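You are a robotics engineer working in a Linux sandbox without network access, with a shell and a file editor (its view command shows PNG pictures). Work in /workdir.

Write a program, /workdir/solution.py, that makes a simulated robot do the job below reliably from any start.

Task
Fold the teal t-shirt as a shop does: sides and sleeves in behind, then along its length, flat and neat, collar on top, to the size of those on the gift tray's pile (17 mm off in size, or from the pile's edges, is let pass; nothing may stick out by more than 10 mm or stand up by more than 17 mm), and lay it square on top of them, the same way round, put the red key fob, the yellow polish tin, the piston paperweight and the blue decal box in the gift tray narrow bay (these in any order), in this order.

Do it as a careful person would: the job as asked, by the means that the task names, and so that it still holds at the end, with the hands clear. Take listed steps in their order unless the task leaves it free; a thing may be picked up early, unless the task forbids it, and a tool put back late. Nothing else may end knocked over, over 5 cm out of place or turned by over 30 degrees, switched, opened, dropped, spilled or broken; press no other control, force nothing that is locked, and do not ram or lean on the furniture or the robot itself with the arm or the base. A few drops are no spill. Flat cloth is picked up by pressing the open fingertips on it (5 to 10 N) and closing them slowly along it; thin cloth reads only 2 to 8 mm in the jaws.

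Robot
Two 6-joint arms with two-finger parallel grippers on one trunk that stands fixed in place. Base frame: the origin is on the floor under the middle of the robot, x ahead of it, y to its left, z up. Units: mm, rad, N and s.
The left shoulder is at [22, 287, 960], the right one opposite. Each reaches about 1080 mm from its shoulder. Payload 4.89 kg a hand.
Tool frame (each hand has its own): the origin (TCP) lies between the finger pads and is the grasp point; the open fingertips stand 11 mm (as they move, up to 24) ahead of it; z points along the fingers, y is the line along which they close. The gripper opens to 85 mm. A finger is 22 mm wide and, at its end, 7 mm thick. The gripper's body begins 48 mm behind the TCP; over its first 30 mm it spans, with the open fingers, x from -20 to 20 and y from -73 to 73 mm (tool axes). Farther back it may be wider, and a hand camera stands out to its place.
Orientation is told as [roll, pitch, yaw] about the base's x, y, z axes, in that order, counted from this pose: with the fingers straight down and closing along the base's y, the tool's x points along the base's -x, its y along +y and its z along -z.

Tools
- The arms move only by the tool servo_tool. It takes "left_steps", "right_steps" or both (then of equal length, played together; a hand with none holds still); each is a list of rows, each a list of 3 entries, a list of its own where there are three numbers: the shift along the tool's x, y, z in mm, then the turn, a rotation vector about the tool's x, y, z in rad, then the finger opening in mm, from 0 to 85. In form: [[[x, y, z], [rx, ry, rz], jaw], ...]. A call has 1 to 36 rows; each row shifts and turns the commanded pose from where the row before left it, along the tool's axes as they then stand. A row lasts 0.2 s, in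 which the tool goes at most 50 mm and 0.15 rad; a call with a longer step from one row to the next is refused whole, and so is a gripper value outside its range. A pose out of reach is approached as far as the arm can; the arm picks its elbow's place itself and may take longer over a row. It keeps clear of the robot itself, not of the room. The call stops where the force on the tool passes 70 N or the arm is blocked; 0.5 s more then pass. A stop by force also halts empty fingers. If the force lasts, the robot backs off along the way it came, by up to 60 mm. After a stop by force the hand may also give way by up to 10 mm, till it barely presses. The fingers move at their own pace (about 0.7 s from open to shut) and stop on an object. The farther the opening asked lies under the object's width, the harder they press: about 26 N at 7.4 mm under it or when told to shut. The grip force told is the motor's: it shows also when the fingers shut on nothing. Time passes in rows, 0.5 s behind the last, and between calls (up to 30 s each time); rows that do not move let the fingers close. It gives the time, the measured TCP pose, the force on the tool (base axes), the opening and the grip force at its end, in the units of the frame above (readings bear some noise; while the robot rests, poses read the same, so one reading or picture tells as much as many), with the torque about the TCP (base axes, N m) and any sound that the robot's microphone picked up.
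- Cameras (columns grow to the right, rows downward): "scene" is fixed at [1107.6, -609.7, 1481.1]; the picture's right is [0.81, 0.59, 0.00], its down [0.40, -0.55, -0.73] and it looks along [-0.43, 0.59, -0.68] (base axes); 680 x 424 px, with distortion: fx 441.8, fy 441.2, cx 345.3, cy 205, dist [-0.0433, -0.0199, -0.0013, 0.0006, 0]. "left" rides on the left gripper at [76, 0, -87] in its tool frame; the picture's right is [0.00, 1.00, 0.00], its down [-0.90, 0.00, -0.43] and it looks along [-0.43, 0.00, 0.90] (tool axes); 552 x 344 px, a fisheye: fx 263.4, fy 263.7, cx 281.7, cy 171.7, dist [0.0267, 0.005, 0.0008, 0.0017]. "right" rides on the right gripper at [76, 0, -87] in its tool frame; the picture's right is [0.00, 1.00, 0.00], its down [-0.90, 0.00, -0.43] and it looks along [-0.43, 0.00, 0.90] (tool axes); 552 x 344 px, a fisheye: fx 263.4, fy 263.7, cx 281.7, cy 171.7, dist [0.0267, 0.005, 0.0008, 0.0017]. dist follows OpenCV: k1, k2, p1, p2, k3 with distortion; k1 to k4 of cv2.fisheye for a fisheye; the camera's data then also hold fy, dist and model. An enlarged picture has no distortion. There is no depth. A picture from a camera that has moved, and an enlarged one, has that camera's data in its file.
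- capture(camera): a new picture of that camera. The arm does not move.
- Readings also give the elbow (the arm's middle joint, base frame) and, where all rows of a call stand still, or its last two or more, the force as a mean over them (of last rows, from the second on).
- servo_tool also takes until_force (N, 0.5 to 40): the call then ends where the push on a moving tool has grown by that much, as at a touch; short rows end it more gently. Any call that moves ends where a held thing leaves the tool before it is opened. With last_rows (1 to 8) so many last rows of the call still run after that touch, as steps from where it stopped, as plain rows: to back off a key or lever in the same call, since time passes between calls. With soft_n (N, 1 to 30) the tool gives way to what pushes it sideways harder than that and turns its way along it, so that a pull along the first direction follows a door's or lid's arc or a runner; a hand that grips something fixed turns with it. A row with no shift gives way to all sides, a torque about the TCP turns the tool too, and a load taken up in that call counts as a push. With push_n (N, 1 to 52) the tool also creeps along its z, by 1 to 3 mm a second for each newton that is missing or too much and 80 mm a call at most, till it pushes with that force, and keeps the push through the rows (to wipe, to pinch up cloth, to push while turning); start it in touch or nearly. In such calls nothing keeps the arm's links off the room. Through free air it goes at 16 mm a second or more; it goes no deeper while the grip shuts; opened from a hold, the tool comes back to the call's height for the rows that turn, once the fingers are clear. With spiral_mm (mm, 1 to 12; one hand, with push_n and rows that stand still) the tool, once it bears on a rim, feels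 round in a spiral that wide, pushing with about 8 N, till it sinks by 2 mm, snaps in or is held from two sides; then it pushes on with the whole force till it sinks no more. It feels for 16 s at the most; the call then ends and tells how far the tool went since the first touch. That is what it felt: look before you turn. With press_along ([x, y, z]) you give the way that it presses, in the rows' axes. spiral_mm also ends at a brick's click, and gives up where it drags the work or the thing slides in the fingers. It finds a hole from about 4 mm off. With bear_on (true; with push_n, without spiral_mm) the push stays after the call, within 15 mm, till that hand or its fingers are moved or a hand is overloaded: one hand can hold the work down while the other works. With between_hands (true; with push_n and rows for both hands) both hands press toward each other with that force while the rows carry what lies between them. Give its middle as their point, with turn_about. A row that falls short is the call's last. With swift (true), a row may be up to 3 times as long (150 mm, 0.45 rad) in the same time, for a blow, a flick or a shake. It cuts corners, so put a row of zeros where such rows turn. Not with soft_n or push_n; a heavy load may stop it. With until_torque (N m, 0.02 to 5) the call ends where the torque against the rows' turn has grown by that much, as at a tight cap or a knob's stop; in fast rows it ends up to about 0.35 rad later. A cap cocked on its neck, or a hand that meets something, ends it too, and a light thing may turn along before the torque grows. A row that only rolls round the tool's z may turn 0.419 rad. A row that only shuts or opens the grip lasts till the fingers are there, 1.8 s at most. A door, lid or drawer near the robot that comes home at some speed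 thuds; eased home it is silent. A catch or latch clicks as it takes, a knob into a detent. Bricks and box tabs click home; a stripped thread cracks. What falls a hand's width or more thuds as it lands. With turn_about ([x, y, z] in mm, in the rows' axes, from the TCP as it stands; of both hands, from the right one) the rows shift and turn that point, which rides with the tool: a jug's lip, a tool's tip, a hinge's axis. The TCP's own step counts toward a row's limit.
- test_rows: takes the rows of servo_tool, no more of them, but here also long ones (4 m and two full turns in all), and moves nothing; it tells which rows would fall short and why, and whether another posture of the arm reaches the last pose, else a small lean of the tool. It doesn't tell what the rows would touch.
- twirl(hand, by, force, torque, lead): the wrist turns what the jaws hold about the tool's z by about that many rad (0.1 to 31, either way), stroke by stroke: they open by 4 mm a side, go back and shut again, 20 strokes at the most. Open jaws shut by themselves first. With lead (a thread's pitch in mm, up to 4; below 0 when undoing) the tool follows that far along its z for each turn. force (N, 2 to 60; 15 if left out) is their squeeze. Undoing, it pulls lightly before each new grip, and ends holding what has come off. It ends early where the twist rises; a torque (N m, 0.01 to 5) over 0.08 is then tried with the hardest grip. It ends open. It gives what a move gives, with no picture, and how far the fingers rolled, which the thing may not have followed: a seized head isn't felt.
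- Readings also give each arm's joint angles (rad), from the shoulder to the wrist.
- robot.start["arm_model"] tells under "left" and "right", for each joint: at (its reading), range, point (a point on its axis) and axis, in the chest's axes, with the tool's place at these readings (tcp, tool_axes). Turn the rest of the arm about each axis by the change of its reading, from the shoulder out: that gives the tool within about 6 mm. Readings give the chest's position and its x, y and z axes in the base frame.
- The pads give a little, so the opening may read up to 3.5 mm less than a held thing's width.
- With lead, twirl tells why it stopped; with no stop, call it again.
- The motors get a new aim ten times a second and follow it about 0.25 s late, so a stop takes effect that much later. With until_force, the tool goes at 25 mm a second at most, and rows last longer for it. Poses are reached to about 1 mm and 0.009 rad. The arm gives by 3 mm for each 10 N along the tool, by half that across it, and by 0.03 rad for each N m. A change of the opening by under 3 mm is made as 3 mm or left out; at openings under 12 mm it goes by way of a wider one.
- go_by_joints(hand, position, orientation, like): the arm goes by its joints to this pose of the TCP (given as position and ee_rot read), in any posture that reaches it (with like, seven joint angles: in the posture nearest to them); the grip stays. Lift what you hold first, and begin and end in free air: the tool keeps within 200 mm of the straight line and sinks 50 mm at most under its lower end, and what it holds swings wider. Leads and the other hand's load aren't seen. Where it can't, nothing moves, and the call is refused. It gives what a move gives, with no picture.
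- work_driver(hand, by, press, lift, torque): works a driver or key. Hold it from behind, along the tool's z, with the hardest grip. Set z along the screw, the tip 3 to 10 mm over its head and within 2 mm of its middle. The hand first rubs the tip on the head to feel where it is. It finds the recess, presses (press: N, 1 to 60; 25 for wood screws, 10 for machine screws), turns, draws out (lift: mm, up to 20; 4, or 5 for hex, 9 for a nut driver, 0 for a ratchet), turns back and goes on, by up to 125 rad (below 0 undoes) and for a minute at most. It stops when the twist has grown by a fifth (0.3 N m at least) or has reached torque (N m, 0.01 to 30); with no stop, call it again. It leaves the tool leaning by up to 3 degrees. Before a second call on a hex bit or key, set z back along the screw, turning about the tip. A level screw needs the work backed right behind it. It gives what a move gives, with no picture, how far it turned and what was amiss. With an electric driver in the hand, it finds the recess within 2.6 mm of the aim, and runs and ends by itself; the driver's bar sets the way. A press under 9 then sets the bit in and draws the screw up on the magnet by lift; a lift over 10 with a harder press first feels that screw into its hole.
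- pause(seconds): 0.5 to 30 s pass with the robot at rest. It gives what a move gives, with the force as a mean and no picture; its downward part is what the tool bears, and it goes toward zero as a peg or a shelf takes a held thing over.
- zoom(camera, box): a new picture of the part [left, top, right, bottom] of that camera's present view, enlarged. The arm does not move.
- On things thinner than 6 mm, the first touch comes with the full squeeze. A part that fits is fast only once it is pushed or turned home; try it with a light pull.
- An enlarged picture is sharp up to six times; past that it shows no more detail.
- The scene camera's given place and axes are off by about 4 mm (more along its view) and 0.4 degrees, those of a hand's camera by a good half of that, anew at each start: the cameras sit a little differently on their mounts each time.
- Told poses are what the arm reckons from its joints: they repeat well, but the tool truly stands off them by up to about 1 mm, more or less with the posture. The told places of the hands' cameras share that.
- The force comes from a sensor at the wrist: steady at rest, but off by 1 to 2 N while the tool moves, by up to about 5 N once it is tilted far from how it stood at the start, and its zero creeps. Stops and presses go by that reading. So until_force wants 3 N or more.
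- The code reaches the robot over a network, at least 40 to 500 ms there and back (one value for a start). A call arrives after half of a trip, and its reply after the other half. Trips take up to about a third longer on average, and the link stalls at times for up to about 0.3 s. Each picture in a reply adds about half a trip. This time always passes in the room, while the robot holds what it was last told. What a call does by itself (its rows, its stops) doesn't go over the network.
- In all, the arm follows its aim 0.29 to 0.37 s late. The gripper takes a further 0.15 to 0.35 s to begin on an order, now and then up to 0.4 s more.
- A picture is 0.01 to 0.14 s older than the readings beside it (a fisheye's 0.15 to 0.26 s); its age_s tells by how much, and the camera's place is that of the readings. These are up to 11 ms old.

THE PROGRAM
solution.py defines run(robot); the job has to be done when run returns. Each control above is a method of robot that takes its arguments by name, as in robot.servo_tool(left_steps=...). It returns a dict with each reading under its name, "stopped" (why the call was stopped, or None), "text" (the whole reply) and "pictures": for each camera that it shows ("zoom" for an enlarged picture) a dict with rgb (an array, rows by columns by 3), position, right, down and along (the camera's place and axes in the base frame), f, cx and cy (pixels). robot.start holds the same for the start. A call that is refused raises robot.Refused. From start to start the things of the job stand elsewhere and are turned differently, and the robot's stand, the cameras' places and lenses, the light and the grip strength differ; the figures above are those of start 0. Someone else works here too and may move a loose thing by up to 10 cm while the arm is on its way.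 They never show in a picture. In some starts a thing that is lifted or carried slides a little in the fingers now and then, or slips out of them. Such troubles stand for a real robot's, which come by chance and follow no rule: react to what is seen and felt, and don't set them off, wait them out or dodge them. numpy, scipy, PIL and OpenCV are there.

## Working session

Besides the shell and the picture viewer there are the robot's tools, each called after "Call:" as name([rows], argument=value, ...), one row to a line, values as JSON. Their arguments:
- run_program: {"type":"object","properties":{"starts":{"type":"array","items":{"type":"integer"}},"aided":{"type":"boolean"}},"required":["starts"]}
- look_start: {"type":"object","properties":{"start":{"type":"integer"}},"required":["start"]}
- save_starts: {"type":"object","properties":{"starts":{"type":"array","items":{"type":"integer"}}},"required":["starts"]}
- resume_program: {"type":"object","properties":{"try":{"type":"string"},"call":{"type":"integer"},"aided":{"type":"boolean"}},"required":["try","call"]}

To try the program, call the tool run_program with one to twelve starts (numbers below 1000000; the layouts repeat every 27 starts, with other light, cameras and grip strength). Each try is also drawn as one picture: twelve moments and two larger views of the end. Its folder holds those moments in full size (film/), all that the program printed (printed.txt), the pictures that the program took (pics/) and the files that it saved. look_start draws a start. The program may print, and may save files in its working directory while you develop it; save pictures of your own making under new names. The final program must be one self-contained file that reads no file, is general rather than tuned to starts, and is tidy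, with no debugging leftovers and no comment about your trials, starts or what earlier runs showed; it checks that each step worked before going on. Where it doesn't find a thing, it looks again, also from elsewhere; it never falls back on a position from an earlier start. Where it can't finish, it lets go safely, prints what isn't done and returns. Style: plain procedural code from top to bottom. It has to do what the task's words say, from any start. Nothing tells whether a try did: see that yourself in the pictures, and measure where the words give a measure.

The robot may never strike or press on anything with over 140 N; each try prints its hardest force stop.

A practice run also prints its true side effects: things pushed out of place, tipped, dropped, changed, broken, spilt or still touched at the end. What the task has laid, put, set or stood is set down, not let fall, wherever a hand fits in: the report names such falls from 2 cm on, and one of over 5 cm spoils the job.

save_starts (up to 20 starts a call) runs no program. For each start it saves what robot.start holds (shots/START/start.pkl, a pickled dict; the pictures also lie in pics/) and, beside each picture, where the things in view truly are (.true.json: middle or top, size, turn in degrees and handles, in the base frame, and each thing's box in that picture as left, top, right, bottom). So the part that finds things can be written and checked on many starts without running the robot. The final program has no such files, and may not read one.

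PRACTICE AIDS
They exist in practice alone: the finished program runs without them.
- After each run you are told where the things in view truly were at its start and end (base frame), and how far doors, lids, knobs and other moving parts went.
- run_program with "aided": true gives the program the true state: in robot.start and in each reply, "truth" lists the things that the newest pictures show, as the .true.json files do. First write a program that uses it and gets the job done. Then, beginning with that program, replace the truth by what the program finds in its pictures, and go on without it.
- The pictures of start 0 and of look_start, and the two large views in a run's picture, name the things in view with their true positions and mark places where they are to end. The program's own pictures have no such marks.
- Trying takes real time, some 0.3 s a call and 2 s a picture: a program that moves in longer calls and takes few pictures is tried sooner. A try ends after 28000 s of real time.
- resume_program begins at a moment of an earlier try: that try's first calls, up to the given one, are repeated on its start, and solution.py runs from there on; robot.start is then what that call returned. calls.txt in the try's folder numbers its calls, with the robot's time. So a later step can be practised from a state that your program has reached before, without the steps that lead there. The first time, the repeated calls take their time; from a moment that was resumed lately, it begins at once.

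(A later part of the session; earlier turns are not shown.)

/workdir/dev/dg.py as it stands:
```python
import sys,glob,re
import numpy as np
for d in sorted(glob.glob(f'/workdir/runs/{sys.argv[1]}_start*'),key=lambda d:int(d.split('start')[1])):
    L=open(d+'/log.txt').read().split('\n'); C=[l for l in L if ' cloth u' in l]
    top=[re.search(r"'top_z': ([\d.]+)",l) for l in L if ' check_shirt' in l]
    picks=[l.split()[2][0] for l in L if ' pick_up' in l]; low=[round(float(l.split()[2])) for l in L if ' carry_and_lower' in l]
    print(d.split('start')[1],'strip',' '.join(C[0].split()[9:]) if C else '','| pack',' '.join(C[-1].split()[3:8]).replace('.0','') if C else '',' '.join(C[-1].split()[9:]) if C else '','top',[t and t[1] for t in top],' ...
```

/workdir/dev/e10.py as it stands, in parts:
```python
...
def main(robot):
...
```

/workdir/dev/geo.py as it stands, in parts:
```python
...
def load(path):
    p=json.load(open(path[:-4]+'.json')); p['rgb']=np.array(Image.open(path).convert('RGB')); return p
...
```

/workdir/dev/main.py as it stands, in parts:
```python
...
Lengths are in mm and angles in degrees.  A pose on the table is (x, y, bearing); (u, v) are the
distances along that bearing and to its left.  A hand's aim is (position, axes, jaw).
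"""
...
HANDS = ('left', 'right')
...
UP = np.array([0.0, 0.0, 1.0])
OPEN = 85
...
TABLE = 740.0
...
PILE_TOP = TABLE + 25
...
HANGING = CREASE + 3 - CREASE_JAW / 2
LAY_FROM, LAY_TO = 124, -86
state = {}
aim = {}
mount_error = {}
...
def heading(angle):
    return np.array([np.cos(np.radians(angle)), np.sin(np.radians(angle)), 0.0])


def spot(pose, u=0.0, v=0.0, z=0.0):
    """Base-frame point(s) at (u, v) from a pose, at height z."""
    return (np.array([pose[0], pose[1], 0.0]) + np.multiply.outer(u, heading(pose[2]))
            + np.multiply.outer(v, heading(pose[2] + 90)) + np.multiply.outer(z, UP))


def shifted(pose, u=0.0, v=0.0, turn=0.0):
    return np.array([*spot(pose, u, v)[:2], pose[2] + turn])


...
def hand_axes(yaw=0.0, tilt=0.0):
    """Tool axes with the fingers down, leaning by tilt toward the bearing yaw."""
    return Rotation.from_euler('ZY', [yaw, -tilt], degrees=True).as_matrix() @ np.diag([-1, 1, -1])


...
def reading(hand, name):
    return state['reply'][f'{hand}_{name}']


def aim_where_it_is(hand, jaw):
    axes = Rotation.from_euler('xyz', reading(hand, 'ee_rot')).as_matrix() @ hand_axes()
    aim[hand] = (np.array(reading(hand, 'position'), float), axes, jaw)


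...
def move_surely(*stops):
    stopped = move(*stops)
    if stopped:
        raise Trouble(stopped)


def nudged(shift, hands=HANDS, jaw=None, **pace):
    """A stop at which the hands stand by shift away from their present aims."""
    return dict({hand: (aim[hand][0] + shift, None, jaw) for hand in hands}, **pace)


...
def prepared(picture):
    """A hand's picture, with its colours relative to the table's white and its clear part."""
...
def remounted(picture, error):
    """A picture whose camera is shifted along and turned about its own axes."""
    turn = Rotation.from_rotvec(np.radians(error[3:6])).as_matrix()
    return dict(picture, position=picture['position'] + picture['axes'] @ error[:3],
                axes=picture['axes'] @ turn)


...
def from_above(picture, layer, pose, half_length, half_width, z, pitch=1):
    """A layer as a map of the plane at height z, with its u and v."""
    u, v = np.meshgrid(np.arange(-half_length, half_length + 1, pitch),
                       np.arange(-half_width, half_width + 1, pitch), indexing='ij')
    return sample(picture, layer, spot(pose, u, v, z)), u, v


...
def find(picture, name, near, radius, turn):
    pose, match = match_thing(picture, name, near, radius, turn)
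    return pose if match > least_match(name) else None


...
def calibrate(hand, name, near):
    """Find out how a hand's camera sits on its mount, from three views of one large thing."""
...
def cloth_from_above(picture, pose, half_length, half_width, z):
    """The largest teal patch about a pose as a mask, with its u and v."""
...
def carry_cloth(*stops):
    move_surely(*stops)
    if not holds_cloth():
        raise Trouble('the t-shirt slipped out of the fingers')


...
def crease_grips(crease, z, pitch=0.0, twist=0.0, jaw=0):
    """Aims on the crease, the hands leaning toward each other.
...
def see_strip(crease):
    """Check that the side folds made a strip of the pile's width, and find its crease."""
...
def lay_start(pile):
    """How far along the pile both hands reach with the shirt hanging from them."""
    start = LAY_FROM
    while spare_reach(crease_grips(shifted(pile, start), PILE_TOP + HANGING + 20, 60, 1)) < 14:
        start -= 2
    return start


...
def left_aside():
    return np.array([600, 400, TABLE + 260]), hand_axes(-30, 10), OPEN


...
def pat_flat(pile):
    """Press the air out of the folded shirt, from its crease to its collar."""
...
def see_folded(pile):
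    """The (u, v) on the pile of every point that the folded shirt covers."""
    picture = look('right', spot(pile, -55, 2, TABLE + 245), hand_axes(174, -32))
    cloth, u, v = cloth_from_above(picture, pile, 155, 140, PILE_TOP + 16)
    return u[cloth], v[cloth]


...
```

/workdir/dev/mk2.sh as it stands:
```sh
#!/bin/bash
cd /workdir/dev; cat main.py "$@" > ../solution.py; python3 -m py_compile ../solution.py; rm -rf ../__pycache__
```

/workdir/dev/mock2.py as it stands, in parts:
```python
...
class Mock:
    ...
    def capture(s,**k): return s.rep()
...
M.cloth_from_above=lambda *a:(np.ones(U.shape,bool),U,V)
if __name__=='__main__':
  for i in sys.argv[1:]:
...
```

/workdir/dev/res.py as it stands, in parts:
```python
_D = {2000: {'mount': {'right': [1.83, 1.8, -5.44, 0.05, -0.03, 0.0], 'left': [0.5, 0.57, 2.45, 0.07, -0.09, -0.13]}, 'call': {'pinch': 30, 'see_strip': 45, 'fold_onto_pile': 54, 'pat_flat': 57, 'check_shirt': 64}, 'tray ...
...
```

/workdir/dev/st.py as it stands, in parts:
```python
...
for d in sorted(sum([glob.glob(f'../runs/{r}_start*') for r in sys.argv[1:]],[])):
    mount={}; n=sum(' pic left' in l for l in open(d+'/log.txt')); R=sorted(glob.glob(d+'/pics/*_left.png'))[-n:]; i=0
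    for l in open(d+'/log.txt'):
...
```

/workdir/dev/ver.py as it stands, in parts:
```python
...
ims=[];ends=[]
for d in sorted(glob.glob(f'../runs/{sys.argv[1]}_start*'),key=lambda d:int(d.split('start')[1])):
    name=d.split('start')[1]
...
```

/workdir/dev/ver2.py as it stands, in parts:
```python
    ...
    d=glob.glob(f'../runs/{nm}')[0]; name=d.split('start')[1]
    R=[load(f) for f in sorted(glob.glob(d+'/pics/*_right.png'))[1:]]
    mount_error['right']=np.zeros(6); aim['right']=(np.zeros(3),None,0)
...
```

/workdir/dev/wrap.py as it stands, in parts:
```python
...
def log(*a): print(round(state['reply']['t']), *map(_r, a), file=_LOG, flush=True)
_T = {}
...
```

View /workdir/dev/o.png

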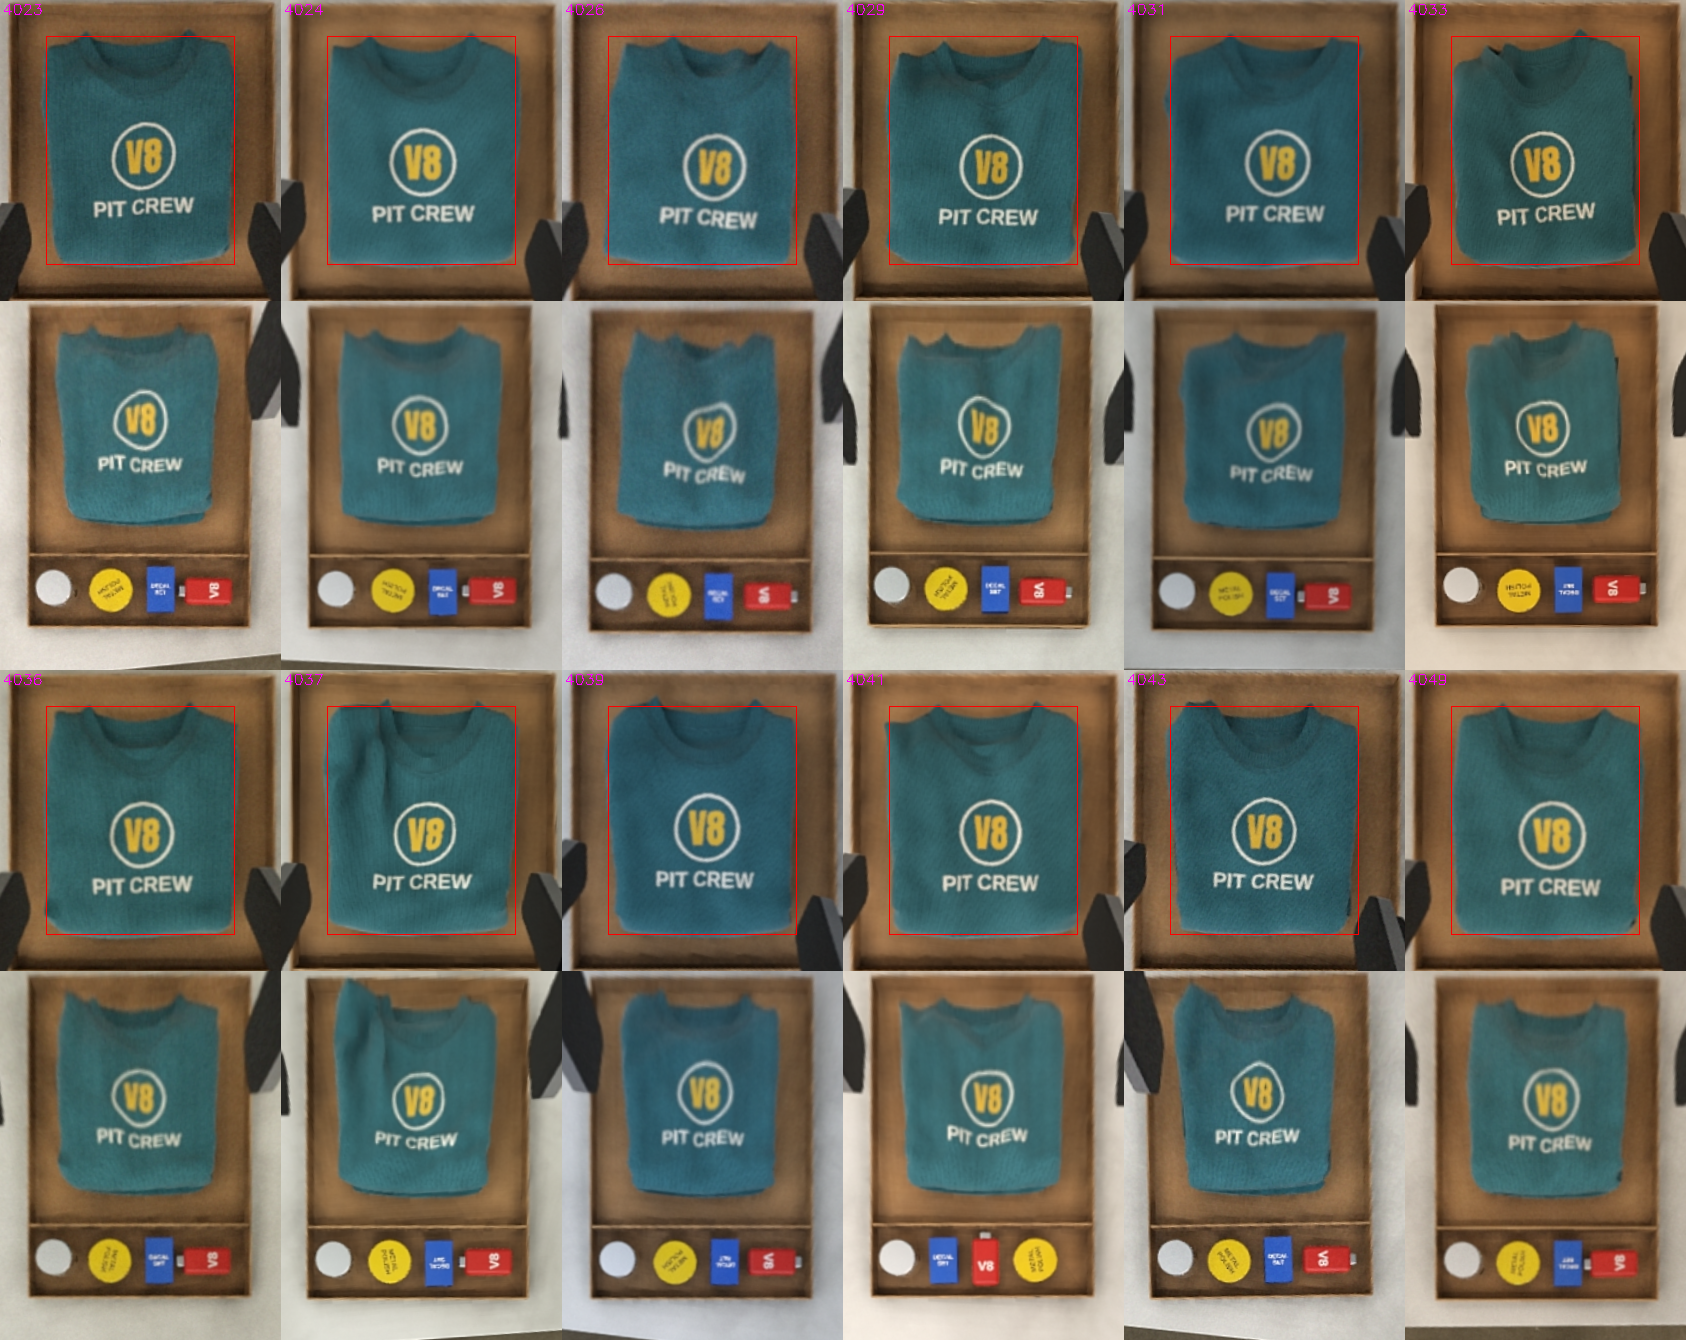

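```bash
cd /workdir/dev; python3 ver2.py 035_start4037 035_start4033 035_start4029 035_start4026 035_start4031 035_start4041; for s in 4037 4033 4029 4026 4043; do tail -1 ../runs/035_start$s/calls.txt; done
cat > peek.py <<'EOF'
import pickle
def run(robot):
    r = robot.capture(camera='scene')
    t = r.get('truth') or []
    for th in (t['things'] if isinstance(t, dict) else t):
        if 'shirt' in th['name']: print(th)
EOF
cp peek.py ../solution.py
```

```text
4037 u -113 117 v -98 101
4037 u -113 115 v -94 95
4033 u -115 115 v -87 111
4033 u -115 116 v -88 91
4029 u -115 110 v -100 97
4029 u -115 109 v -96 95
4026 u -115 109 v -115 95
4026 u -116 110 v -91 95
4031 u -115 111 v -104 101
4031 u -115 111 v -94 97
4041 u -114 115 v -99 104
4041 u -115 113 v -96 95
107 280.4 s servo_tool
120 316.5 s servo_tool
119 278.5 s servo_tool
129 333.7 s servo_tool
119 289.6 s servo_tool
```

View /workdir/dev/o.png

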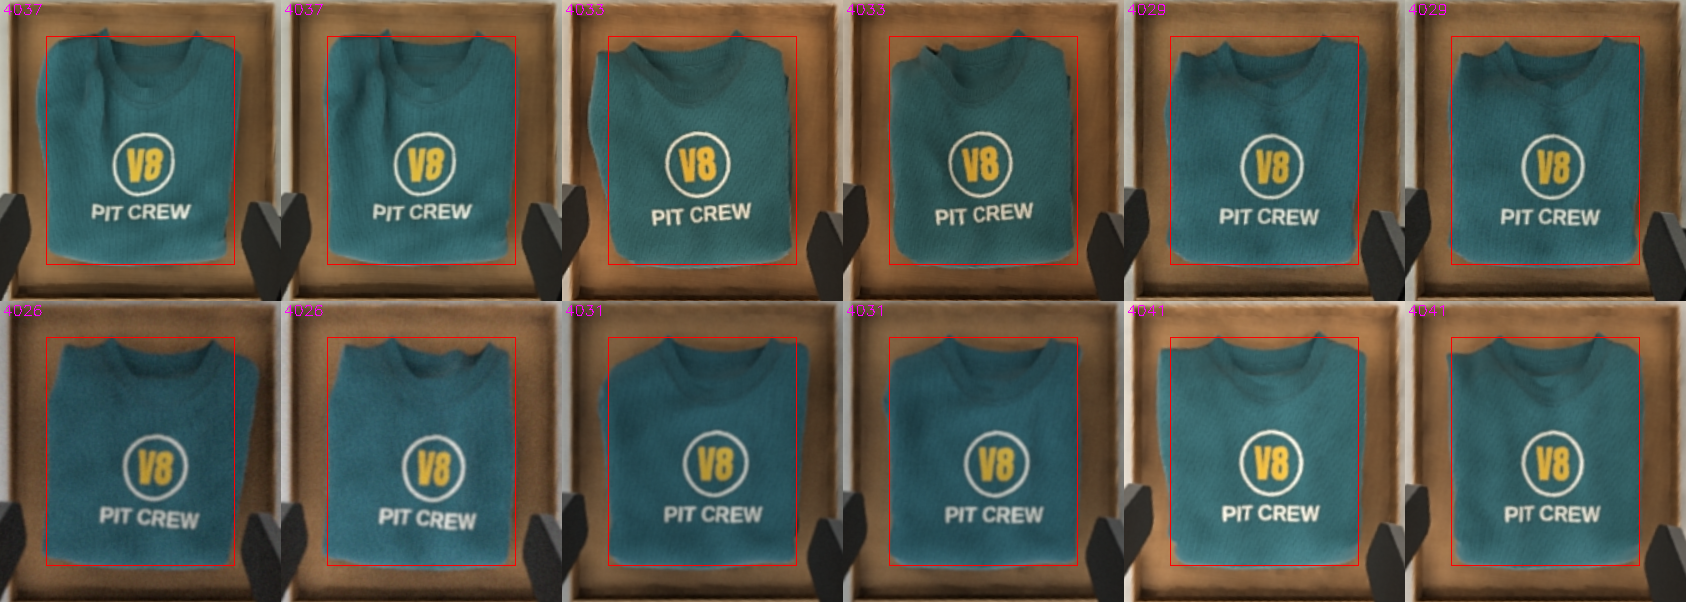

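Call:
resume_program(try="035_start4037", call=70, aided=true)

```text
start 4037: the program ran to its end; ended at 197 s after 1 calls; force stops 0; side effects: none; picture: runs/036_start4037/film.png
truly, at the start (base frame, mm): teal t-shirt middle [886.0, 397.0, 742.0], its own corners (two of the hem, then the upper outer ends) [[669.0, 583.0, 742.0], [640.0, 252.0, 742.0], [977.0, 136.0, 743.0], [1022.0, 638.0, 743.0]], the middle of its top edge [1087.0, 379.0, 742.0], 100% lying open; red key fob middle [822.0, -276.0, 748.0], turned -91.0 degrees; gift tray narrow bay top [695.0, -23.0, 744.0], turned -94.0 degrees; yellow polish tin middle [694.0, -374.0, 751.0], turned -166.0 degrees; piston paperweight middle [733.0, -293.0, 759.0], turned -141.0 degrees; blue decal box middle [827.0, -349.0, 750.0], turned 123.0 degrees
truly, at the end (base frame, mm): teal t-shirt middle [891.0, -33.0, 776.0], its own corners (two of the hem, then the upper outer ends) [[968.0, -35.0, 770.0], [973.0, -61.0, 776.0], [947.0, 7.0, 780.0], [968.0, -41.0, 771.0]], the middle of its top edge [1005.0, -50.0, 766.0], 28% lying open; red key fob middle [822.0, -276.0, 748.0], turned -91.0 degrees; gift tray narrow bay top [695.0, -23.0, 744.0], turned -94.0 degrees; yellow polish tin middle [694.0, -374.0, 751.0], turned -166.0 degrees; piston paperweight middle [704.0, 76.0, 763.0], turned -142.0 degrees; blue decal box middle [827.0, -349.0, 750.0], turned 123.0 degrees; gift tray middle [850.0, -34.0, 751.0], turned -94.0 degrees; folded teal t-shirt middle [893.0, -35.0, 754.0], turned -94.0 degrees
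{'name': 'teal t-shirt', 'centre': [891.0, -33.0, 776.0], 'corners': [[983.0, -141.0, 769.0], [994.0, 41.0, 800.0], [802.0, 63.0, 777.0], [786.0, -115.0, 772.0]], 'top_z': 816.0, 'own_corners': [[968.0, -35.0, 770.0], [973.0, -61.0, 776.0], [947.0, 7.0, 780.0], [968.0, -41.0, 771.0]], 'lies_open': 0.28, 'neck': [1005.0, -50.0, 766.0]}
{'name': 'folded teal t-shirt', 'centre': [893.0, -35.0, 754.0], 'size': [189.0, 229.0, 21.0], 'yaw': -94.0, 'tilt': 0, 'foot_top_z': [744.0, 765.0]}
```

Call:
resume_program(try="035_start4033", call=75, aided=true)

```text
start 4033: the program ran to its end; ended at 216 s after 1 calls; force stops 0; side effects: none; picture: runs/037_start4033/film.png
truly, at the start (base frame, mm): teal t-shirt middle [902.0, 322.0, 742.0], its own corners (two of the hem, then the upper outer ends) [[699.0, 522.0, 742.0], [648.0, 193.0, 742.0], [976.0, 56.0, 743.0], [1054.0, 554.0, 743.0]], the middle of its top edge [1103.0, 291.0, 742.0], 100% lying open; red key fob middle [759.0, -353.0, 748.0], turned -93.0 degrees; gift tray narrow bay top [723.0, -160.0, 744.0], turned -90.0 degrees; yellow polish tin middle [671.0, -371.0, 751.0], turned 95.0 degrees; piston paperweight middle [673.0, -483.0, 759.0], turned -177.0 degrees; blue decal box middle [841.0, -398.0, 750.0], turned 69.0 degrees
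truly, at the end (base frame, mm): teal t-shirt middle [913.0, -156.0, 777.0], its own corners (two of the hem, then the upper outer ends) [[1003.0, -120.0, 779.0], [1000.0, -187.0, 769.0], [951.0, -101.0, 794.0], [971.0, -176.0, 777.0]], the middle of its top edge [1029.0, -144.0, 766.0], 27% lying open; red key fob middle [759.0, -353.0, 748.0], turned -93.0 degrees; gift tray narrow bay top [723.0, -161.0, 744.0], turned -90.0 degrees; yellow polish tin middle [671.0, -371.0, 751.0], turned 95.0 degrees; piston paperweight middle [673.0, -483.0, 759.0], turned -177.0 degrees; blue decal box middle [841.0, -398.0, 750.0], turned 69.0 degrees; gift tray middle [879.0, -161.0, 751.0], turned -90.0 degrees; folded teal t-shirt middle [921.0, -160.0, 754.0], turned -90.0 degrees
{'name': 'teal t-shirt', 'centre': [913.0, -156.0, 777.0], 'corners': [[822.0, -245.0, 778.0], [1026.0, -240.0, 772.0], [1008.0, -70.0, 776.0], [813.0, -87.0, 774.0]], 'top_z': 810.0, 'own_corners': [[1003.0, -120.0, 779.0], [1000.0, -187.0, 769.0], [951.0, -101.0, 794.0], [971.0, -176.0, 777.0]], 'lies_open': 0.27, 'neck': [1029.0, -144.0, 766.0]}
{'name': 'folded teal t-shirt', 'centre': [921.0, -160.0, 754.0], 'size': [189.0, 229.0, 21.0], 'yaw': -90.0, 'tilt': 0, 'foot_top_z': [744.0, 765.0]}
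```

Call:
resume_program(try="035_start4029", call=75, aided=true)

```text
start 4029: the program ran to its end; ended at 187 s after 1 calls; force stops 0; side effects: none; picture: runs/038_start4029/film.png
truly, at the start (base frame, mm): teal t-shirt middle [877.0, 521.0, 742.0], its own corners (two of the hem, then the upper outer ends) [[643.0, 685.0, 742.0], [646.0, 352.0, 742.0], [993.0, 269.0, 743.0], [989.0, 774.0, 743.0]], the middle of its top edge [1079.0, 522.0, 742.0], 100% lying open; red key fob middle [926.0, -183.0, 748.0], turned 99.0 degrees; gift tray narrow bay top [763.0, 61.0, 744.0], turned -90.0 degrees; yellow polish tin middle [649.0, -153.0, 751.0], turned 140.0 degrees; piston paperweight middle [735.0, -177.0, 759.0], turned -135.0 degrees; blue decal box middle [853.0, -312.0, 750.0], turned -103.0 degrees; gift tray middle [918.0, 60.0, 751.0], turned -90.0 degrees
truly, at the end (base frame, mm): teal t-shirt middle [951.0, 61.0, 778.0], its own corners (two of the hem, then the upper outer ends) [[1013.0, 79.0, 781.0], [1033.0, 23.0, 783.0], [1005.0, 102.0, 792.0], [998.0, 79.0, 772.0]], the middle of its top edge [1060.0, 49.0, 766.0], 28% lying open; red key fob middle [926.0, -183.0, 748.0], turned 99.0 degrees; gift tray narrow bay top [763.0, 61.0, 744.0], turned -91.0 degrees; yellow polish tin middle [649.0, -153.0, 751.0], turned 140.0 degrees; piston paperweight middle [735.0, -177.0, 759.0], turned -135.0 degrees; blue decal box middle [853.0, -312.0, 750.0], turned -103.0 degrees; gift tray middle [918.0, 60.0, 751.0], turned -91.0 degrees; folded teal t-shirt middle [961.0, 61.0, 754.0], turned -91.0 degrees
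{'name': 'teal t-shirt', 'centre': [951.0, 61.0, 778.0], 'corners': [[1058.0, -34.0, 788.0], [1057.0, 144.0, 783.0], [867.0, 159.0, 781.0], [856.0, -28.0, 773.0]], 'top_z': 803.0, 'own_corners': [[1013.0, 79.0, 781.0], [1033.0, 23.0, 783.0], [1005.0, 102.0, 792.0], [998.0, 79.0, 772.0]], 'lies_open': 0.28, 'neck': [1060.0, 49.0, 766.0]}
{'name': 'folded teal t-shirt', 'centre': [961.0, 61.0, 754.0], 'size': [189.0, 229.0, 21.0], 'yaw': -91.0, 'tilt': 0, 'foot_top_z': [744.0, 765.0]}
```

Call:
resume_program(try="035_start4026", call=75, aided=true)

```text
start 4026: the program ran to its end; ended at 213 s after 1 calls; force stops 0; side effects: none; picture: runs/039_start4026/film.png
truly, at the start (base frame, mm): teal t-shirt middle [962.0, 338.0, 742.0], its own corners (two of the hem, then the upper outer ends) [[751.0, 530.0, 742.0], [713.0, 199.0, 742.0], [1048.0, 74.0, 743.0], [1105.0, 576.0, 743.0]], the middle of its top edge [1164.0, 315.0, 742.0], 100% lying open; red key fob middle [901.0, -319.0, 748.0], turned 127.0 degrees; gift tray narrow bay top [807.0, -97.0, 744.0], turned -93.0 degrees; yellow polish tin middle [705.0, -327.0, 751.0], turned 15.0 degrees; piston paperweight middle [757.0, -420.0, 759.0], turned -101.0 degrees; blue decal box middle [910.0, -431.0, 750.0], turned -126.0 degrees
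truly, at the end (base frame, mm): teal t-shirt middle [1000.0, -105.0, 778.0], its own corners (two of the hem, then the upper outer ends) [[1066.0, -79.0, 779.0], [1081.0, -143.0, 770.0], [1056.0, -76.0, 778.0], [1062.0, -95.0, 773.0]], the middle of its top edge [1108.0, -132.0, 766.0], 27% lying open; red key fob middle [901.0, -319.0, 748.0], turned 127.0 degrees; gift tray narrow bay top [808.0, -95.0, 744.0], turned -93.0 degrees; yellow polish tin middle [705.0, -327.0, 751.0], turned 15.0 degrees; piston paperweight middle [757.0, -420.0, 759.0], turned -101.0 degrees; blue decal box middle [910.0, -431.0, 750.0], turned -126.0 degrees; gift tray middle [963.0, -104.0, 751.0], turned -93.0 degrees; folded teal t-shirt middle [1005.0, -105.0, 754.0], turned -94.0 degrees
{'name': 'teal t-shirt', 'centre': [1000.0, -105.0, 778.0], 'corners': [[1103.0, -196.0, 781.0], [1116.0, -36.0, 786.0], [912.0, -1.0, 774.0], [896.0, -179.0, 787.0]], 'top_z': 800.0, 'own_corners': [[1066.0, -79.0, 779.0], [1081.0, -143.0, 770.0], [1056.0, -76.0, 778.0], [1062.0, -95.0, 773.0]], 'lies_open': 0.27, 'neck': [1108.0, -132.0, 766.0]}
{'name': 'folded teal t-shirt', 'centre': [1005.0, -105.0, 754.0], 'size': [189.0, 229.0, 21.0], 'yaw': -94.0, 'tilt': 0, 'foot_top_z': [744.0, 765.0]}
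```

```bash
cd /workdir/dev; ./mk2.sh; cmp main.py ../solution.py && echo restored; for d in ../runs/03[6-9]_start*; do echo $d; cut -c1-700 $d/printed.txt; done
```

```text
restored
../runs/036_start4037
{'name': 'teal t-shirt', 'centre': [891.0, -33.0, 776.0], 'corners': [[983.0, -141.0, 769.0], [994.0, 41.0, 800.0], [802.0, 63.0, 777.0], [786.0, -115.0, 772.0]], 'top_z': 816.0, 'own_corners': [[968.0, -35.0, 770.0], [973.0, -61.0, 776.0], [947.0, 7.0, 780.0], [968.0, -41.0, 771.0]], 'lies_open': 0.28, 'neck': [1005.0, -50.0, 766.0]}
{'name': 'folded teal t-shirt', 'centre': [893.0, -35.0, 754.0], 'size': [189.0, 229.0, 21.0], 'yaw': -94.0, 'tilt': 0, 'foot_top_z': [744.0, 765.0]}
../runs/037_start4033
{'name': 'teal t-shirt', 'centre': [913.0, -156.0, 777.0], 'corners': [[822.0, -245.0, 778.0], [1026.0, -240.0, 772.0], [1008.0, -70.0, 776.0], [813.0, -87.0, 774.0]], 'top_z': 810.0, 'own_corners': [[1003.0, -120.0, 779.0], [1000.0, -187.0, 769.0], [951.0, -101.0, 794.0], [971.0, -176.0, 777.0]], 'lies_open': 0.27, 'neck': [1029.0, -144.0, 766.0]}
{'name': 'folded teal t-shirt', 'centre': [921.0, -160.0, 754.0], 'size': [189.0, 229.0, 21.0], 'yaw': -90.0, 'tilt': 0, 'foot_top_z': [744.0, 765.0]}
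../runs/038_start4029
{'name': 'teal t-shirt', 'centre': [951.0, 61.0, 778.0], 'corners': [[1058.0, -34.0, 788.0], [1057.0, 144.0, 783.0], [867.0, 159.0, 781.0], [856.0, -28.0, 773.0]], 'top_z': 803.0, 'own_corners': [[1013.0, 79.0, 781.0], [1033.0, 23.0, 783.0], [1005.0, 102.0, 792.0], [998.0, 79.0, 772.0]], 'lies_open': 0.28, 'neck': [1060.0, 49.0, 766.0]}
{'name': 'folded teal t-shirt', 'centre': [961.0, 61.0, 754.0], 'size': [189.0, 229.0, 21.0], 'yaw': -91.0, 'tilt': 0, 'foot_top_z': [744.0, 765.0]}
../runs/039_start4026
{'name': 'teal t-shirt', 'centre': [1000.0, -105.0, 778.0], 'corners': [[1103.0, -196.0, 781.0], [1116.0, -36.0, 786.0], [912.0, -1.0, 774.0], [896.0, -179.0, 787.0]], 'top_z': 800.0, 'own_corners': [[1066.0, -79.0, 779.0], [1081.0, -143.0, 770.0], [1056.0, -76.0, 778.0], [1062.0, -95.0, 773.0]], 'lies_open': 0.27, 'neck': [1108.0, -132.0, 766.0]}
{'name': 'folded teal t-shirt', 'centre': [1005.0, -105.0, 754.0], 'size': [189.0, 229.0, 21.0], 'yaw': -94.0, 'tilt': 0, 'foot_top_z': [744.0, 765.0]}
```

```bash
cd /workdir/dev; cmp main.py main_035.py && ./mk2.sh wrap.py && echo dev-built
```

```text
dev-built
```

Call:
run_program(starts=[4037,4033,4026,4029], aided=true)

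```text
start 4037: the program ran to its end; ended at 299 s after 119 calls; force stops 0; side effects: none; picture: runs/040_start4037/film.png
truly, at the start (base frame, mm): teal t-shirt middle [886.0, 397.0, 742.0], its own corners (two of the hem, then the upper outer ends) [[669.0, 583.0, 742.0], [640.0, 252.0, 742.0], [977.0, 136.0, 743.0], [1022.0, 638.0, 743.0]], the middle of its top edge [1087.0, 379.0, 742.0], 100% lying open; red key fob middle [822.0, -276.0, 748.0], turned -91.0 degrees; gift tray narrow bay top [695.0, -23.0, 744.0], turned -94.0 degrees; yellow polish tin middle [694.0, -374.0, 751.0], turned -166.0 degrees; piston paperweight middle [733.0, -293.0, 759.0], turned -141.0 degrees; blue decal box middle [827.0, -349.0, 750.0], turned 123.0 degrees
truly, at the end (base frame, mm): teal t-shirt middle [884.0, -32.0, 777.0], its own corners (two of the hem, then the upper outer ends) [[943.0, -8.0, 777.0], [978.0, -74.0, 776.0], [933.0, 1.0, 780.0], [939.0, -24.0, 771.0]], the middle of its top edge [999.0, -55.0, 766.0], 29% lying open; red key fob middle [691.0, -106.0, 752.0], turned -4.0 degrees; gift tray narrow bay top [695.0, -23.0, 744.0], turned -94.0 degrees; yellow polish tin middle [699.0, 13.0, 755.0], turned -173.0 degrees; piston paperweight middle [705.0, 77.0, 763.0], turned -146.0 degrees; blue decal box middle [693.0, -48.0, 754.0], turned 87.0 degrees

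start 4033: the program ran to its end; ended at 285 s after 116 calls; force stops 0; side effects: none; picture: runs/040_start4033/film.png
truly, at the start (base frame, mm): teal t-shirt middle [902.0, 322.0, 742.0], its own corners (two of the hem, then the upper outer ends) [[699.0, 522.0, 742.0], [648.0, 193.0, 742.0], [976.0, 56.0, 743.0], [1054.0, 554.0, 743.0]], the middle of its top edge [1103.0, 291.0, 742.0], 100% lying open; red key fob middle [759.0, -353.0, 748.0], turned -93.0 degrees; gift tray narrow bay top [723.0, -160.0, 744.0], turned -90.0 degrees; yellow polish tin middle [671.0, -371.0, 751.0], turned 95.0 degrees; piston paperweight middle [673.0, -483.0, 759.0], turned -177.0 degrees; blue decal box middle [841.0, -398.0, 750.0], turned 69.0 degrees
truly, at the end (base frame, mm): teal t-shirt middle [918.0, -157.0, 776.0], its own corners (two of the hem, then the upper outer ends) [[1004.0, -139.0, 775.0], [1008.0, -176.0, 772.0], [965.0, -99.0, 783.0], [964.0, -170.0, 769.0]], the middle of its top edge [1034.0, -156.0, 766.0], 27% lying open; red key fob middle [727.0, -257.0, 752.0], turned -179.0 degrees; gift tray narrow bay top [725.0, -161.0, 744.0], turned -90.0 degrees; yellow polish tin middle [724.0, -129.0, 755.0], turned 96.0 degrees; piston paperweight middle [726.0, -62.0, 763.0], turned -176.0 degrees; blue decal box middle [725.0, -190.0, 754.0], turned 91.0 degrees

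start 4026: the program ran to its end; ended at 299 s after 126 calls; force stops 0; side effects: none; picture: runs/040_start4026/film.png
truly, at the start (base frame, mm): teal t-shirt middle [962.0, 338.0, 742.0], its own corners (two of the hem, then the upper outer ends) [[751.0, 530.0, 742.0], [713.0, 199.0, 742.0], [1048.0, 74.0, 743.0], [1105.0, 576.0, 743.0]], the middle of its top edge [1164.0, 315.0, 742.0], 100% lying open; red key fob middle [901.0, -319.0, 748.0], turned 127.0 degrees; gift tray narrow bay top [807.0, -97.0, 744.0], turned -93.0 degrees; yellow polish tin middle [705.0, -327.0, 751.0], turned 15.0 degrees; piston paperweight middle [757.0, -420.0, 759.0], turned -101.0 degrees; blue decal box middle [910.0, -431.0, 750.0], turned -126.0 degrees
truly, at the end (base frame, mm): teal t-shirt middle [999.0, -105.0, 777.0], its own corners (two of the hem, then the upper outer ends) [[1084.0, -98.0, 775.0], [1082.0, -127.0, 770.0], [1043.0, -62.0, 780.0], [1042.0, -146.0, 781.0]], the middle of its top edge [1117.0, -108.0, 766.0], 28% lying open; red key fob middle [803.0, -187.0, 752.0], turned 177.0 degrees; gift tray narrow bay top [808.0, -96.0, 744.0], turned -93.0 degrees; yellow polish tin middle [810.0, -60.0, 755.0], turned 10.0 degrees; piston paperweight middle [816.0, 4.0, 763.0], turned -105.0 degrees; blue decal box middle [807.0, -121.0, 754.0], turned -93.0 degrees

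start 4029: the program ran to its end; ended at 255 s after 115 calls; force stops 0; side effects: none; picture: runs/040_start4029/film.png
truly, at the start (base frame, mm): teal t-shirt middle [877.0, 521.0, 742.0], its own corners (two of the hem, then the upper outer ends) [[643.0, 685.0, 742.0], [646.0, 352.0, 742.0], [993.0, 269.0, 743.0], [989.0, 774.0, 743.0]], the middle of its top edge [1079.0, 522.0, 742.0], 100% lying open; red key fob middle [926.0, -183.0, 748.0], turned 99.0 degrees; gift tray narrow bay top [763.0, 61.0, 744.0], turned -90.0 degrees; yellow polish tin middle [649.0, -153.0, 751.0], turned 140.0 degrees; piston paperweight middle [735.0, -177.0, 759.0], turned -135.0 degrees; blue decal box middle [853.0, -312.0, 750.0], turned -103.0 degrees; gift tray middle [918.0, 60.0, 751.0], turned -90.0 degrees
truly, at the end (base frame, mm): teal t-shirt middle [948.0, 66.0, 777.0], its own corners (two of the hem, then the upper outer ends) [[1033.0, 75.0, 774.0], [1038.0, 48.0, 775.0], [1000.0, 112.0, 782.0], [991.0, 63.0, 772.0]], the middle of its top edge [1061.0, 75.0, 766.0], 27% lying open; red key fob middle [761.0, -25.0, 752.0], turned 180.0 degrees; gift tray narrow bay top [762.0, 61.0, 744.0], turned -90.0 degrees; yellow polish tin middle [763.0, 101.0, 755.0], turned 143.0 degrees; piston paperweight middle [764.0, 162.0, 763.0], turned -135.0 degrees; blue decal box middle [763.0, 40.0, 754.0], turned -91.0 degrees
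```

```bash
cd /workdir/dev; python3 dg.py 040 | cut -c1-150; grep -hE " cloth u| see_strip| fold_onto_pile" ../runs/040_start*/log.txt | cut -c1-100
```

```text
4026 strip 76 169 171 173 172 170 167 162 | pack -114 115 v -91 92 169 175 174 175 180 183 181 180 top ['796.0'] FTTTT [0, 1, 1, 0] [] 
4029 strip 62 174 178 179 178 177 175 169 | pack -116 111 v -92 93 172 175 175 177 182 184 185 183 top ['801.0'] TTTT [-1, -1, 0, 0] [] 
4033 strip 168 167 169 170 167 164 160 154 | pack -114 115 v -90 92 161 166 170 173 178 182 182 173 top ['794.0'] TTTT [-1, 0, 0, 0] [] 
4037 strip 183 186 190 191 189 184 180 174 | pack -115 113 v -93 95 177 186 185 185 187 185 179 172 top ['795.0', '797.0'] TTTTT [0, 31, 0, 1, 0] ['20
99 cloth u -148 225 v -95 84 widths 76 169 171 173 172 170 167 162
99 see_strip [766.1, 261.4, 7.8] call 45 {'corners': [[614.0, 152.0, 686.0], [1010.0, 238.0, 745.0],
134 fold_onto_pile None call 54 gap 69.6
156 cloth u -114 115 v -91 92 widths 169 175 174 175 180 183 181 180
94 cloth u -157 226 v -97 86 widths 62 174 178 179 178 177 175 169
94 see_strip [725.2, 311.1, 7.3] call 45 {'corners': [[563.0, 199.0, 697.0], [954.0, 259.0, 754.0], 
126 fold_onto_pile None call 54 gap 70.0
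142 cloth u -116 111 v -92 93 widths 172 175 175 177 182 184 185 183
103 cloth u -163 230 v -99 74 widths 168 167 169 170 167 164 160 154
103 see_strip [762.7, 256.5, 6.9] call 45 {'corners': [[576.0, 140.0, 733.0], [989.0, 204.0, 748.0],
138 fold_onto_pile None call 54 gap 70.3
161 cloth u -114 115 v -90 92 widths 161 166 170 173 178 182 182 173
84 cloth u -160 228 v -104 90 widths 183 186 190 191 189 184 180 174
84 see_strip [765.4, 260.8, 7.6] call 39 {'corners': [[577.0, 136.0, 742.0], [1011.0, 233.0, 746.0],
119 fold_onto_pile None call 48 gap 70.0
141 cloth u -114 113 v -106 96 widths 178 187 188 192 196 198 194 190
166 cloth u -115 113 v -93 95 widths 177 186 185 185 187 185 179 172
```

```bash
cd /workdir/dev; cat > off.py <<'EOF'
"""Recover the program's estimates from an unaided run's pictures."""
import glob,sys
from geo import load
import main
from main import *
def recover(d):
    R=[load(f) for f in sorted(glob.glob(d+'/pics/*_right.png'))[1:]]; L=[load(f) for f in sorted(glob.glob(d+'/pics/*_left.png'))[1:]]
    look0=main.look
    for h in HANDS: mount_error[h]=np.zeros(6); aim[h]=(np.zeros(3),None,0)
    tray=find(prepared(R[0]),'gift tray',(860,-80,0),260,30); it=iter(R[1:4])
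    main.look=lambda *a: remounted(prepared(next(it)),np.zeros(6))
    calibrate('right','gift tray',tray); P=lambda p,h='right': remounted(prepared(p),mount_error[h])
    shirt=find(prepared(L[0]),'t-shirt',(650,380,0),260,33); it=iter(L[1:4]); calibrate('left','t-shirt',shirt)
    y0=np.sign(R[0]['right'][1]); k=[i for i,p in enumerate(R) if p['right'][1]*y0<-.9]
    p=P(R[k[0]-1]); t=find(p,'gift tray',tray,130,18); pile=find(p,'pile',shifted(t,43),30,3); pile[2]=t[2]
    s=P(L[-1],'left'); yaw=np.degrees(np.arctan2(L[-1]['along'][1],L[-1]['along'][0])); nom=shifted((*L[-1]['position'][:2],yaw),76)
    main.look=lambda *a: s; crease=see_strip(nom); main.look=look0
    caps=[int(l.split()[0]) for l in open(d+'/calls.txt') if 'capture' in l]
    n=len(L)+k[0]
    return dict(mount={h:mount_error[h].tolist() for h in HANDS},tray=t.tolist(),pile=pile.tolist(),crease=crease.tolist(),call={'see_strip':caps[n-1],'check':caps[n:n+len(k)]}),s,nom
if __name__=='__main__':
    ims=[];D={}
    for d in sorted(glob.glob(f'../runs/{sys.argv[1]}_start*')):
        e,s,nom=recover(d); k=int(d.split('start')[1]); D[k]=e
        cloth,u,v=cloth_from_above(s,e['crease'],300,150,TABLE+12)
        print(k,e['call'],'widths',[int(cloth[300+a].sum()) for a in (-80,0,80,160)],np.round(e['pile']))
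        im=np.ascontiguousarray(from_above(s,s['rgb'],e['crease'],260,125,TABLE+12)[0][::-1,::-1][:430]); cv2.putText(im,str(k),(2,14),0,.5,(255,0,255),1); ims.append(im)
    while len(ims)%6: ims.append(ims[0]*0)
    cv2.imwrite('o.png',np.vstack([np.hstack(ims[i:i+6]) for i in range(0,len(ims),6)])[...,::-1])
    open(f'D{sys.argv[1]}.txt','w').write(repr(D))
EOF
python3 off.py 035; sed -n 38,56p ../runs/035_start4037/calls.txt | tr '\n' ';'
```

```text
4023 {'see_strip': 45, 'check': [59]} widths [175, 174, 170, 168] [921. -49.  -6.]
4024 {'see_strip': 39, 'check': [53]} widths [183, 186, 181, 176] [ 892. -106.    3.]
4026 {'see_strip': 45, 'check': [59, 64]} widths [181, 185, 182, 175] [920. -78.  -3.]
4029 {'see_strip': 45, 'check': [58, 63]} widths [180, 183, 180, 174] [928.  70.  -1.]
4031 {'see_strip': 39, 'check': [53, 58]} widths [188, 187, 182, 178] [889.   0.  -0.]
4033 {'see_strip': 45, 'check': [59, 64]} widths [172, 176, 175, 169] [ 894. -151.    0.]
4036 {'see_strip': 45, 'check': [59, 63]} widths [180, 184, 181, 178] [ 885. -130.   -7.]
4037 {'see_strip': 39, 'check': [53, 57]} widths [170, 173, 171, 167] [897. -35.  -4.]
4039 {'see_strip': 39, 'check': [53, 57]} widths [172, 174, 170, 164] [902. -37.   7.]
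4041 {'see_strip': 39, 'check': [53, 58]} widths [184, 189, 185, 180] [912. -92.   3.]
4043 {'see_strip': 45, 'check': [59]} widths [45, 170, 166, 160] [946. -31.   7.]
4049 {'see_strip': 39, 'check': [53, 58]} widths [174, 176, 175, 171] [874. -48.  -1.]
38 89.0 s servo_tool;39 89.2 s capture;40 92.8 s servo_tool;41 94.9 s servo_tool;42 97.0 s servo_tool;43 99.1 s servo_tool;44 103.1 s servo_tool;45 107.4 s servo_tool;46 112.5 s servo_tool;47 117.9 s servo_tool;48 123.5 s servo_tool;49 131.7 s servo_tool;50 139.8 s servo_tool;51 143.9 s servo_tool;52 146.0 s servo_tool;53 146.2 s capture;54 154.4 s servo_tool;55 162.5 s servo_tool;56 166.2 s servo_tool;
```

View /workdir/dev/o.png

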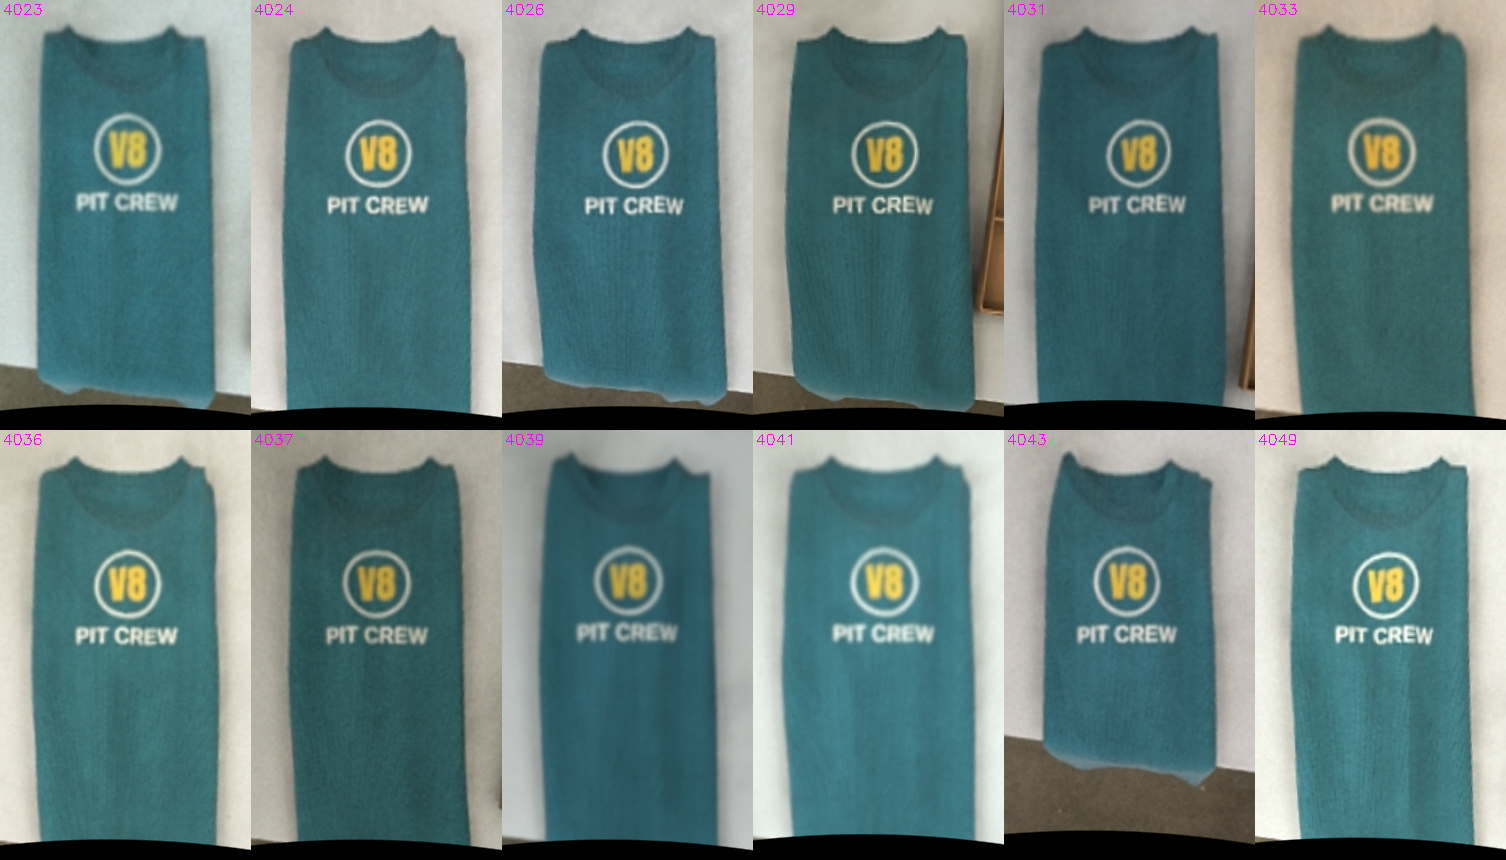

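```bash
cd /workdir/dev; cat > mkres2.py <<'EOF'
import sys
D={}
for r in sys.argv[2:]: D.update(eval(open(f'D{r}.txt').read()))
open('res.py','w').write(f'\n_D = {D!r}\n'+'''
_k = int(os.getcwd().split('start')[-1].split('_')[0]); _E = _D[_k]
def top_z():
    state['robot'].capture(camera='scene'); return _T['teal t-shirt']['top_z']
def snap(pile, out, z=PILE_TOP + 70, half=75):
    s = state['scene']; d = spot(pile, 20, 0, z) - s['position']; w = d @ s['along']
    c = np.array([s['f'] * (d @ s['right']) / w + s['cx'], s['f'] * (d @ s['down']) / w + s['cy']])
    r = 190 * s['f'] / w
    out.append(state['robot'].zoom(camera='scene', box=[int(max(0, c[0] - r)), int(max(0, c[1] - r)), int(c[0] + r), int(c[1] + r)])['pictures']['zoom']['rgb'])
def save(out, name='seq.png'):
    cv2.imwrite(name, np.hstack([cv2.resize(np.asarray(i), (300, 300), interpolation=cv2.INTER_AREA) for i in out])[..., ::-1])
def _run(robot):
    state.update({'robot': robot, 'reply': robot.start, 'to do': []})
    for hand in HANDS:
        aim_where_it_is(hand, 0 if reading(hand, 'finger_gap') < 15 else OPEN); mount_error[hand] = np.array(_E['mount'][hand]); log('calib', hand, _E['mount'][hand])
    state['scene'] = robot.capture(camera='scene')['pictures']['scene']
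    log('see_tray', [_E['tray'], _E['pile']], 'call', 0)
    body(np.array(_E['tray']), np.array(_E['pile']), np.array(_E['crease']))
'''+open(sys.argv[1]).read())
EOF
cat > body_lay.py <<'EOF'
def body(tray, pile, crease):
    out = []
    def over_pile(u, height, pitch, twist, **pace):
        return dict(crease_grips(shifted(pile, u), PILE_TOP + height, pitch, twist), **pace)
    start = lay_start(pile); snap(pile, out, PILE_TOP + 120)
    carry_cloth(over_pile(start, HANGING + 6, 60, 1, rows=2), over_pile(LAY_FROM - 40, HANGING - 30, 59, 1, step=16)); snap(pile, out)
    carry_cloth(over_pile(LAY_FROM - 100, HANGING - 86, 57, 1, step=16)); snap(pile, out)
    carry_cloth(over_pile(LAY_TO + 30, 28, 52, 0.2, step=16), over_pile(LAY_TO, 12, 50, 0, step=10)); snap(pile, out)
    ahead = heading(pile[2]); loose = ahead * 6 + UP * 7
    move_surely(nudged(loose, jaw=30), {'rows': 2}, nudged(loose - ahead * 48 + UP * 28, rows=4), nudged(loose - ahead * 80 + UP * 150, step=40),
                {'left': left_aside(), 'right': (spot(pile, -70, 0, TABLE + 160), hand_axes(174, -38), 70)})
    snap(pile, out); print('laid', top_z())
    pat_flat(pile); u, v = see_folded(pile); print('patted', top_z(), v.min(), v.max()); snap(pile, out); save(out)
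EOF
python3 mkres2.py body_lay.py 035; ./mk2.sh wrap.py res.py
```

```text
(no output)
```

Call:
resume_program(try="035_start4037", call=46, aided=true)

```text
start 4037: the program ran to its end; ended at 152 s after 19 calls; force stops 0; side effects: none; picture: runs/041_start4037/film.png
truly, at the start (base frame, mm): teal t-shirt middle [886.0, 397.0, 742.0], its own corners (two of the hem, then the upper outer ends) [[669.0, 583.0, 742.0], [640.0, 252.0, 742.0], [977.0, 136.0, 743.0], [1022.0, 638.0, 743.0]], the middle of its top edge [1087.0, 379.0, 742.0], 100% lying open; red key fob middle [822.0, -276.0, 748.0], turned -91.0 degrees; gift tray narrow bay top [695.0, -23.0, 744.0], turned -94.0 degrees; yellow polish tin middle [694.0, -374.0, 751.0], turned -166.0 degrees; piston paperweight middle [733.0, -293.0, 759.0], turned -141.0 degrees; blue decal box middle [827.0, -349.0, 750.0], turned 123.0 degrees
truly, at the end (base frame, mm): teal t-shirt middle [891.0, -32.0, 776.0], its own corners (two of the hem, then the upper outer ends) [[969.0, -37.0, 771.0], [968.0, -63.0, 778.0], [947.0, 6.0, 780.0], [967.0, -39.0, 774.0]], the middle of its top edge [1004.0, -50.0, 766.0], 29% lying open; red key fob middle [822.0, -276.0, 748.0], turned -91.0 degrees; gift tray narrow bay top [695.0, -23.0, 744.0], turned -94.0 degrees; yellow polish tin middle [694.0, -374.0, 751.0], turned -166.0 degrees; piston paperweight middle [733.0, -293.0, 759.0], turned -141.0 degrees; blue decal box middle [827.0, -349.0, 750.0], turned 123.0 degrees; folded teal t-shirt middle [893.0, -35.0, 754.0], turned -94.0 degrees; gift tray middle [850.0, -34.0, 751.0], turned -94.0 degrees
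laid 816.0
patted 812.0 -98 106
```

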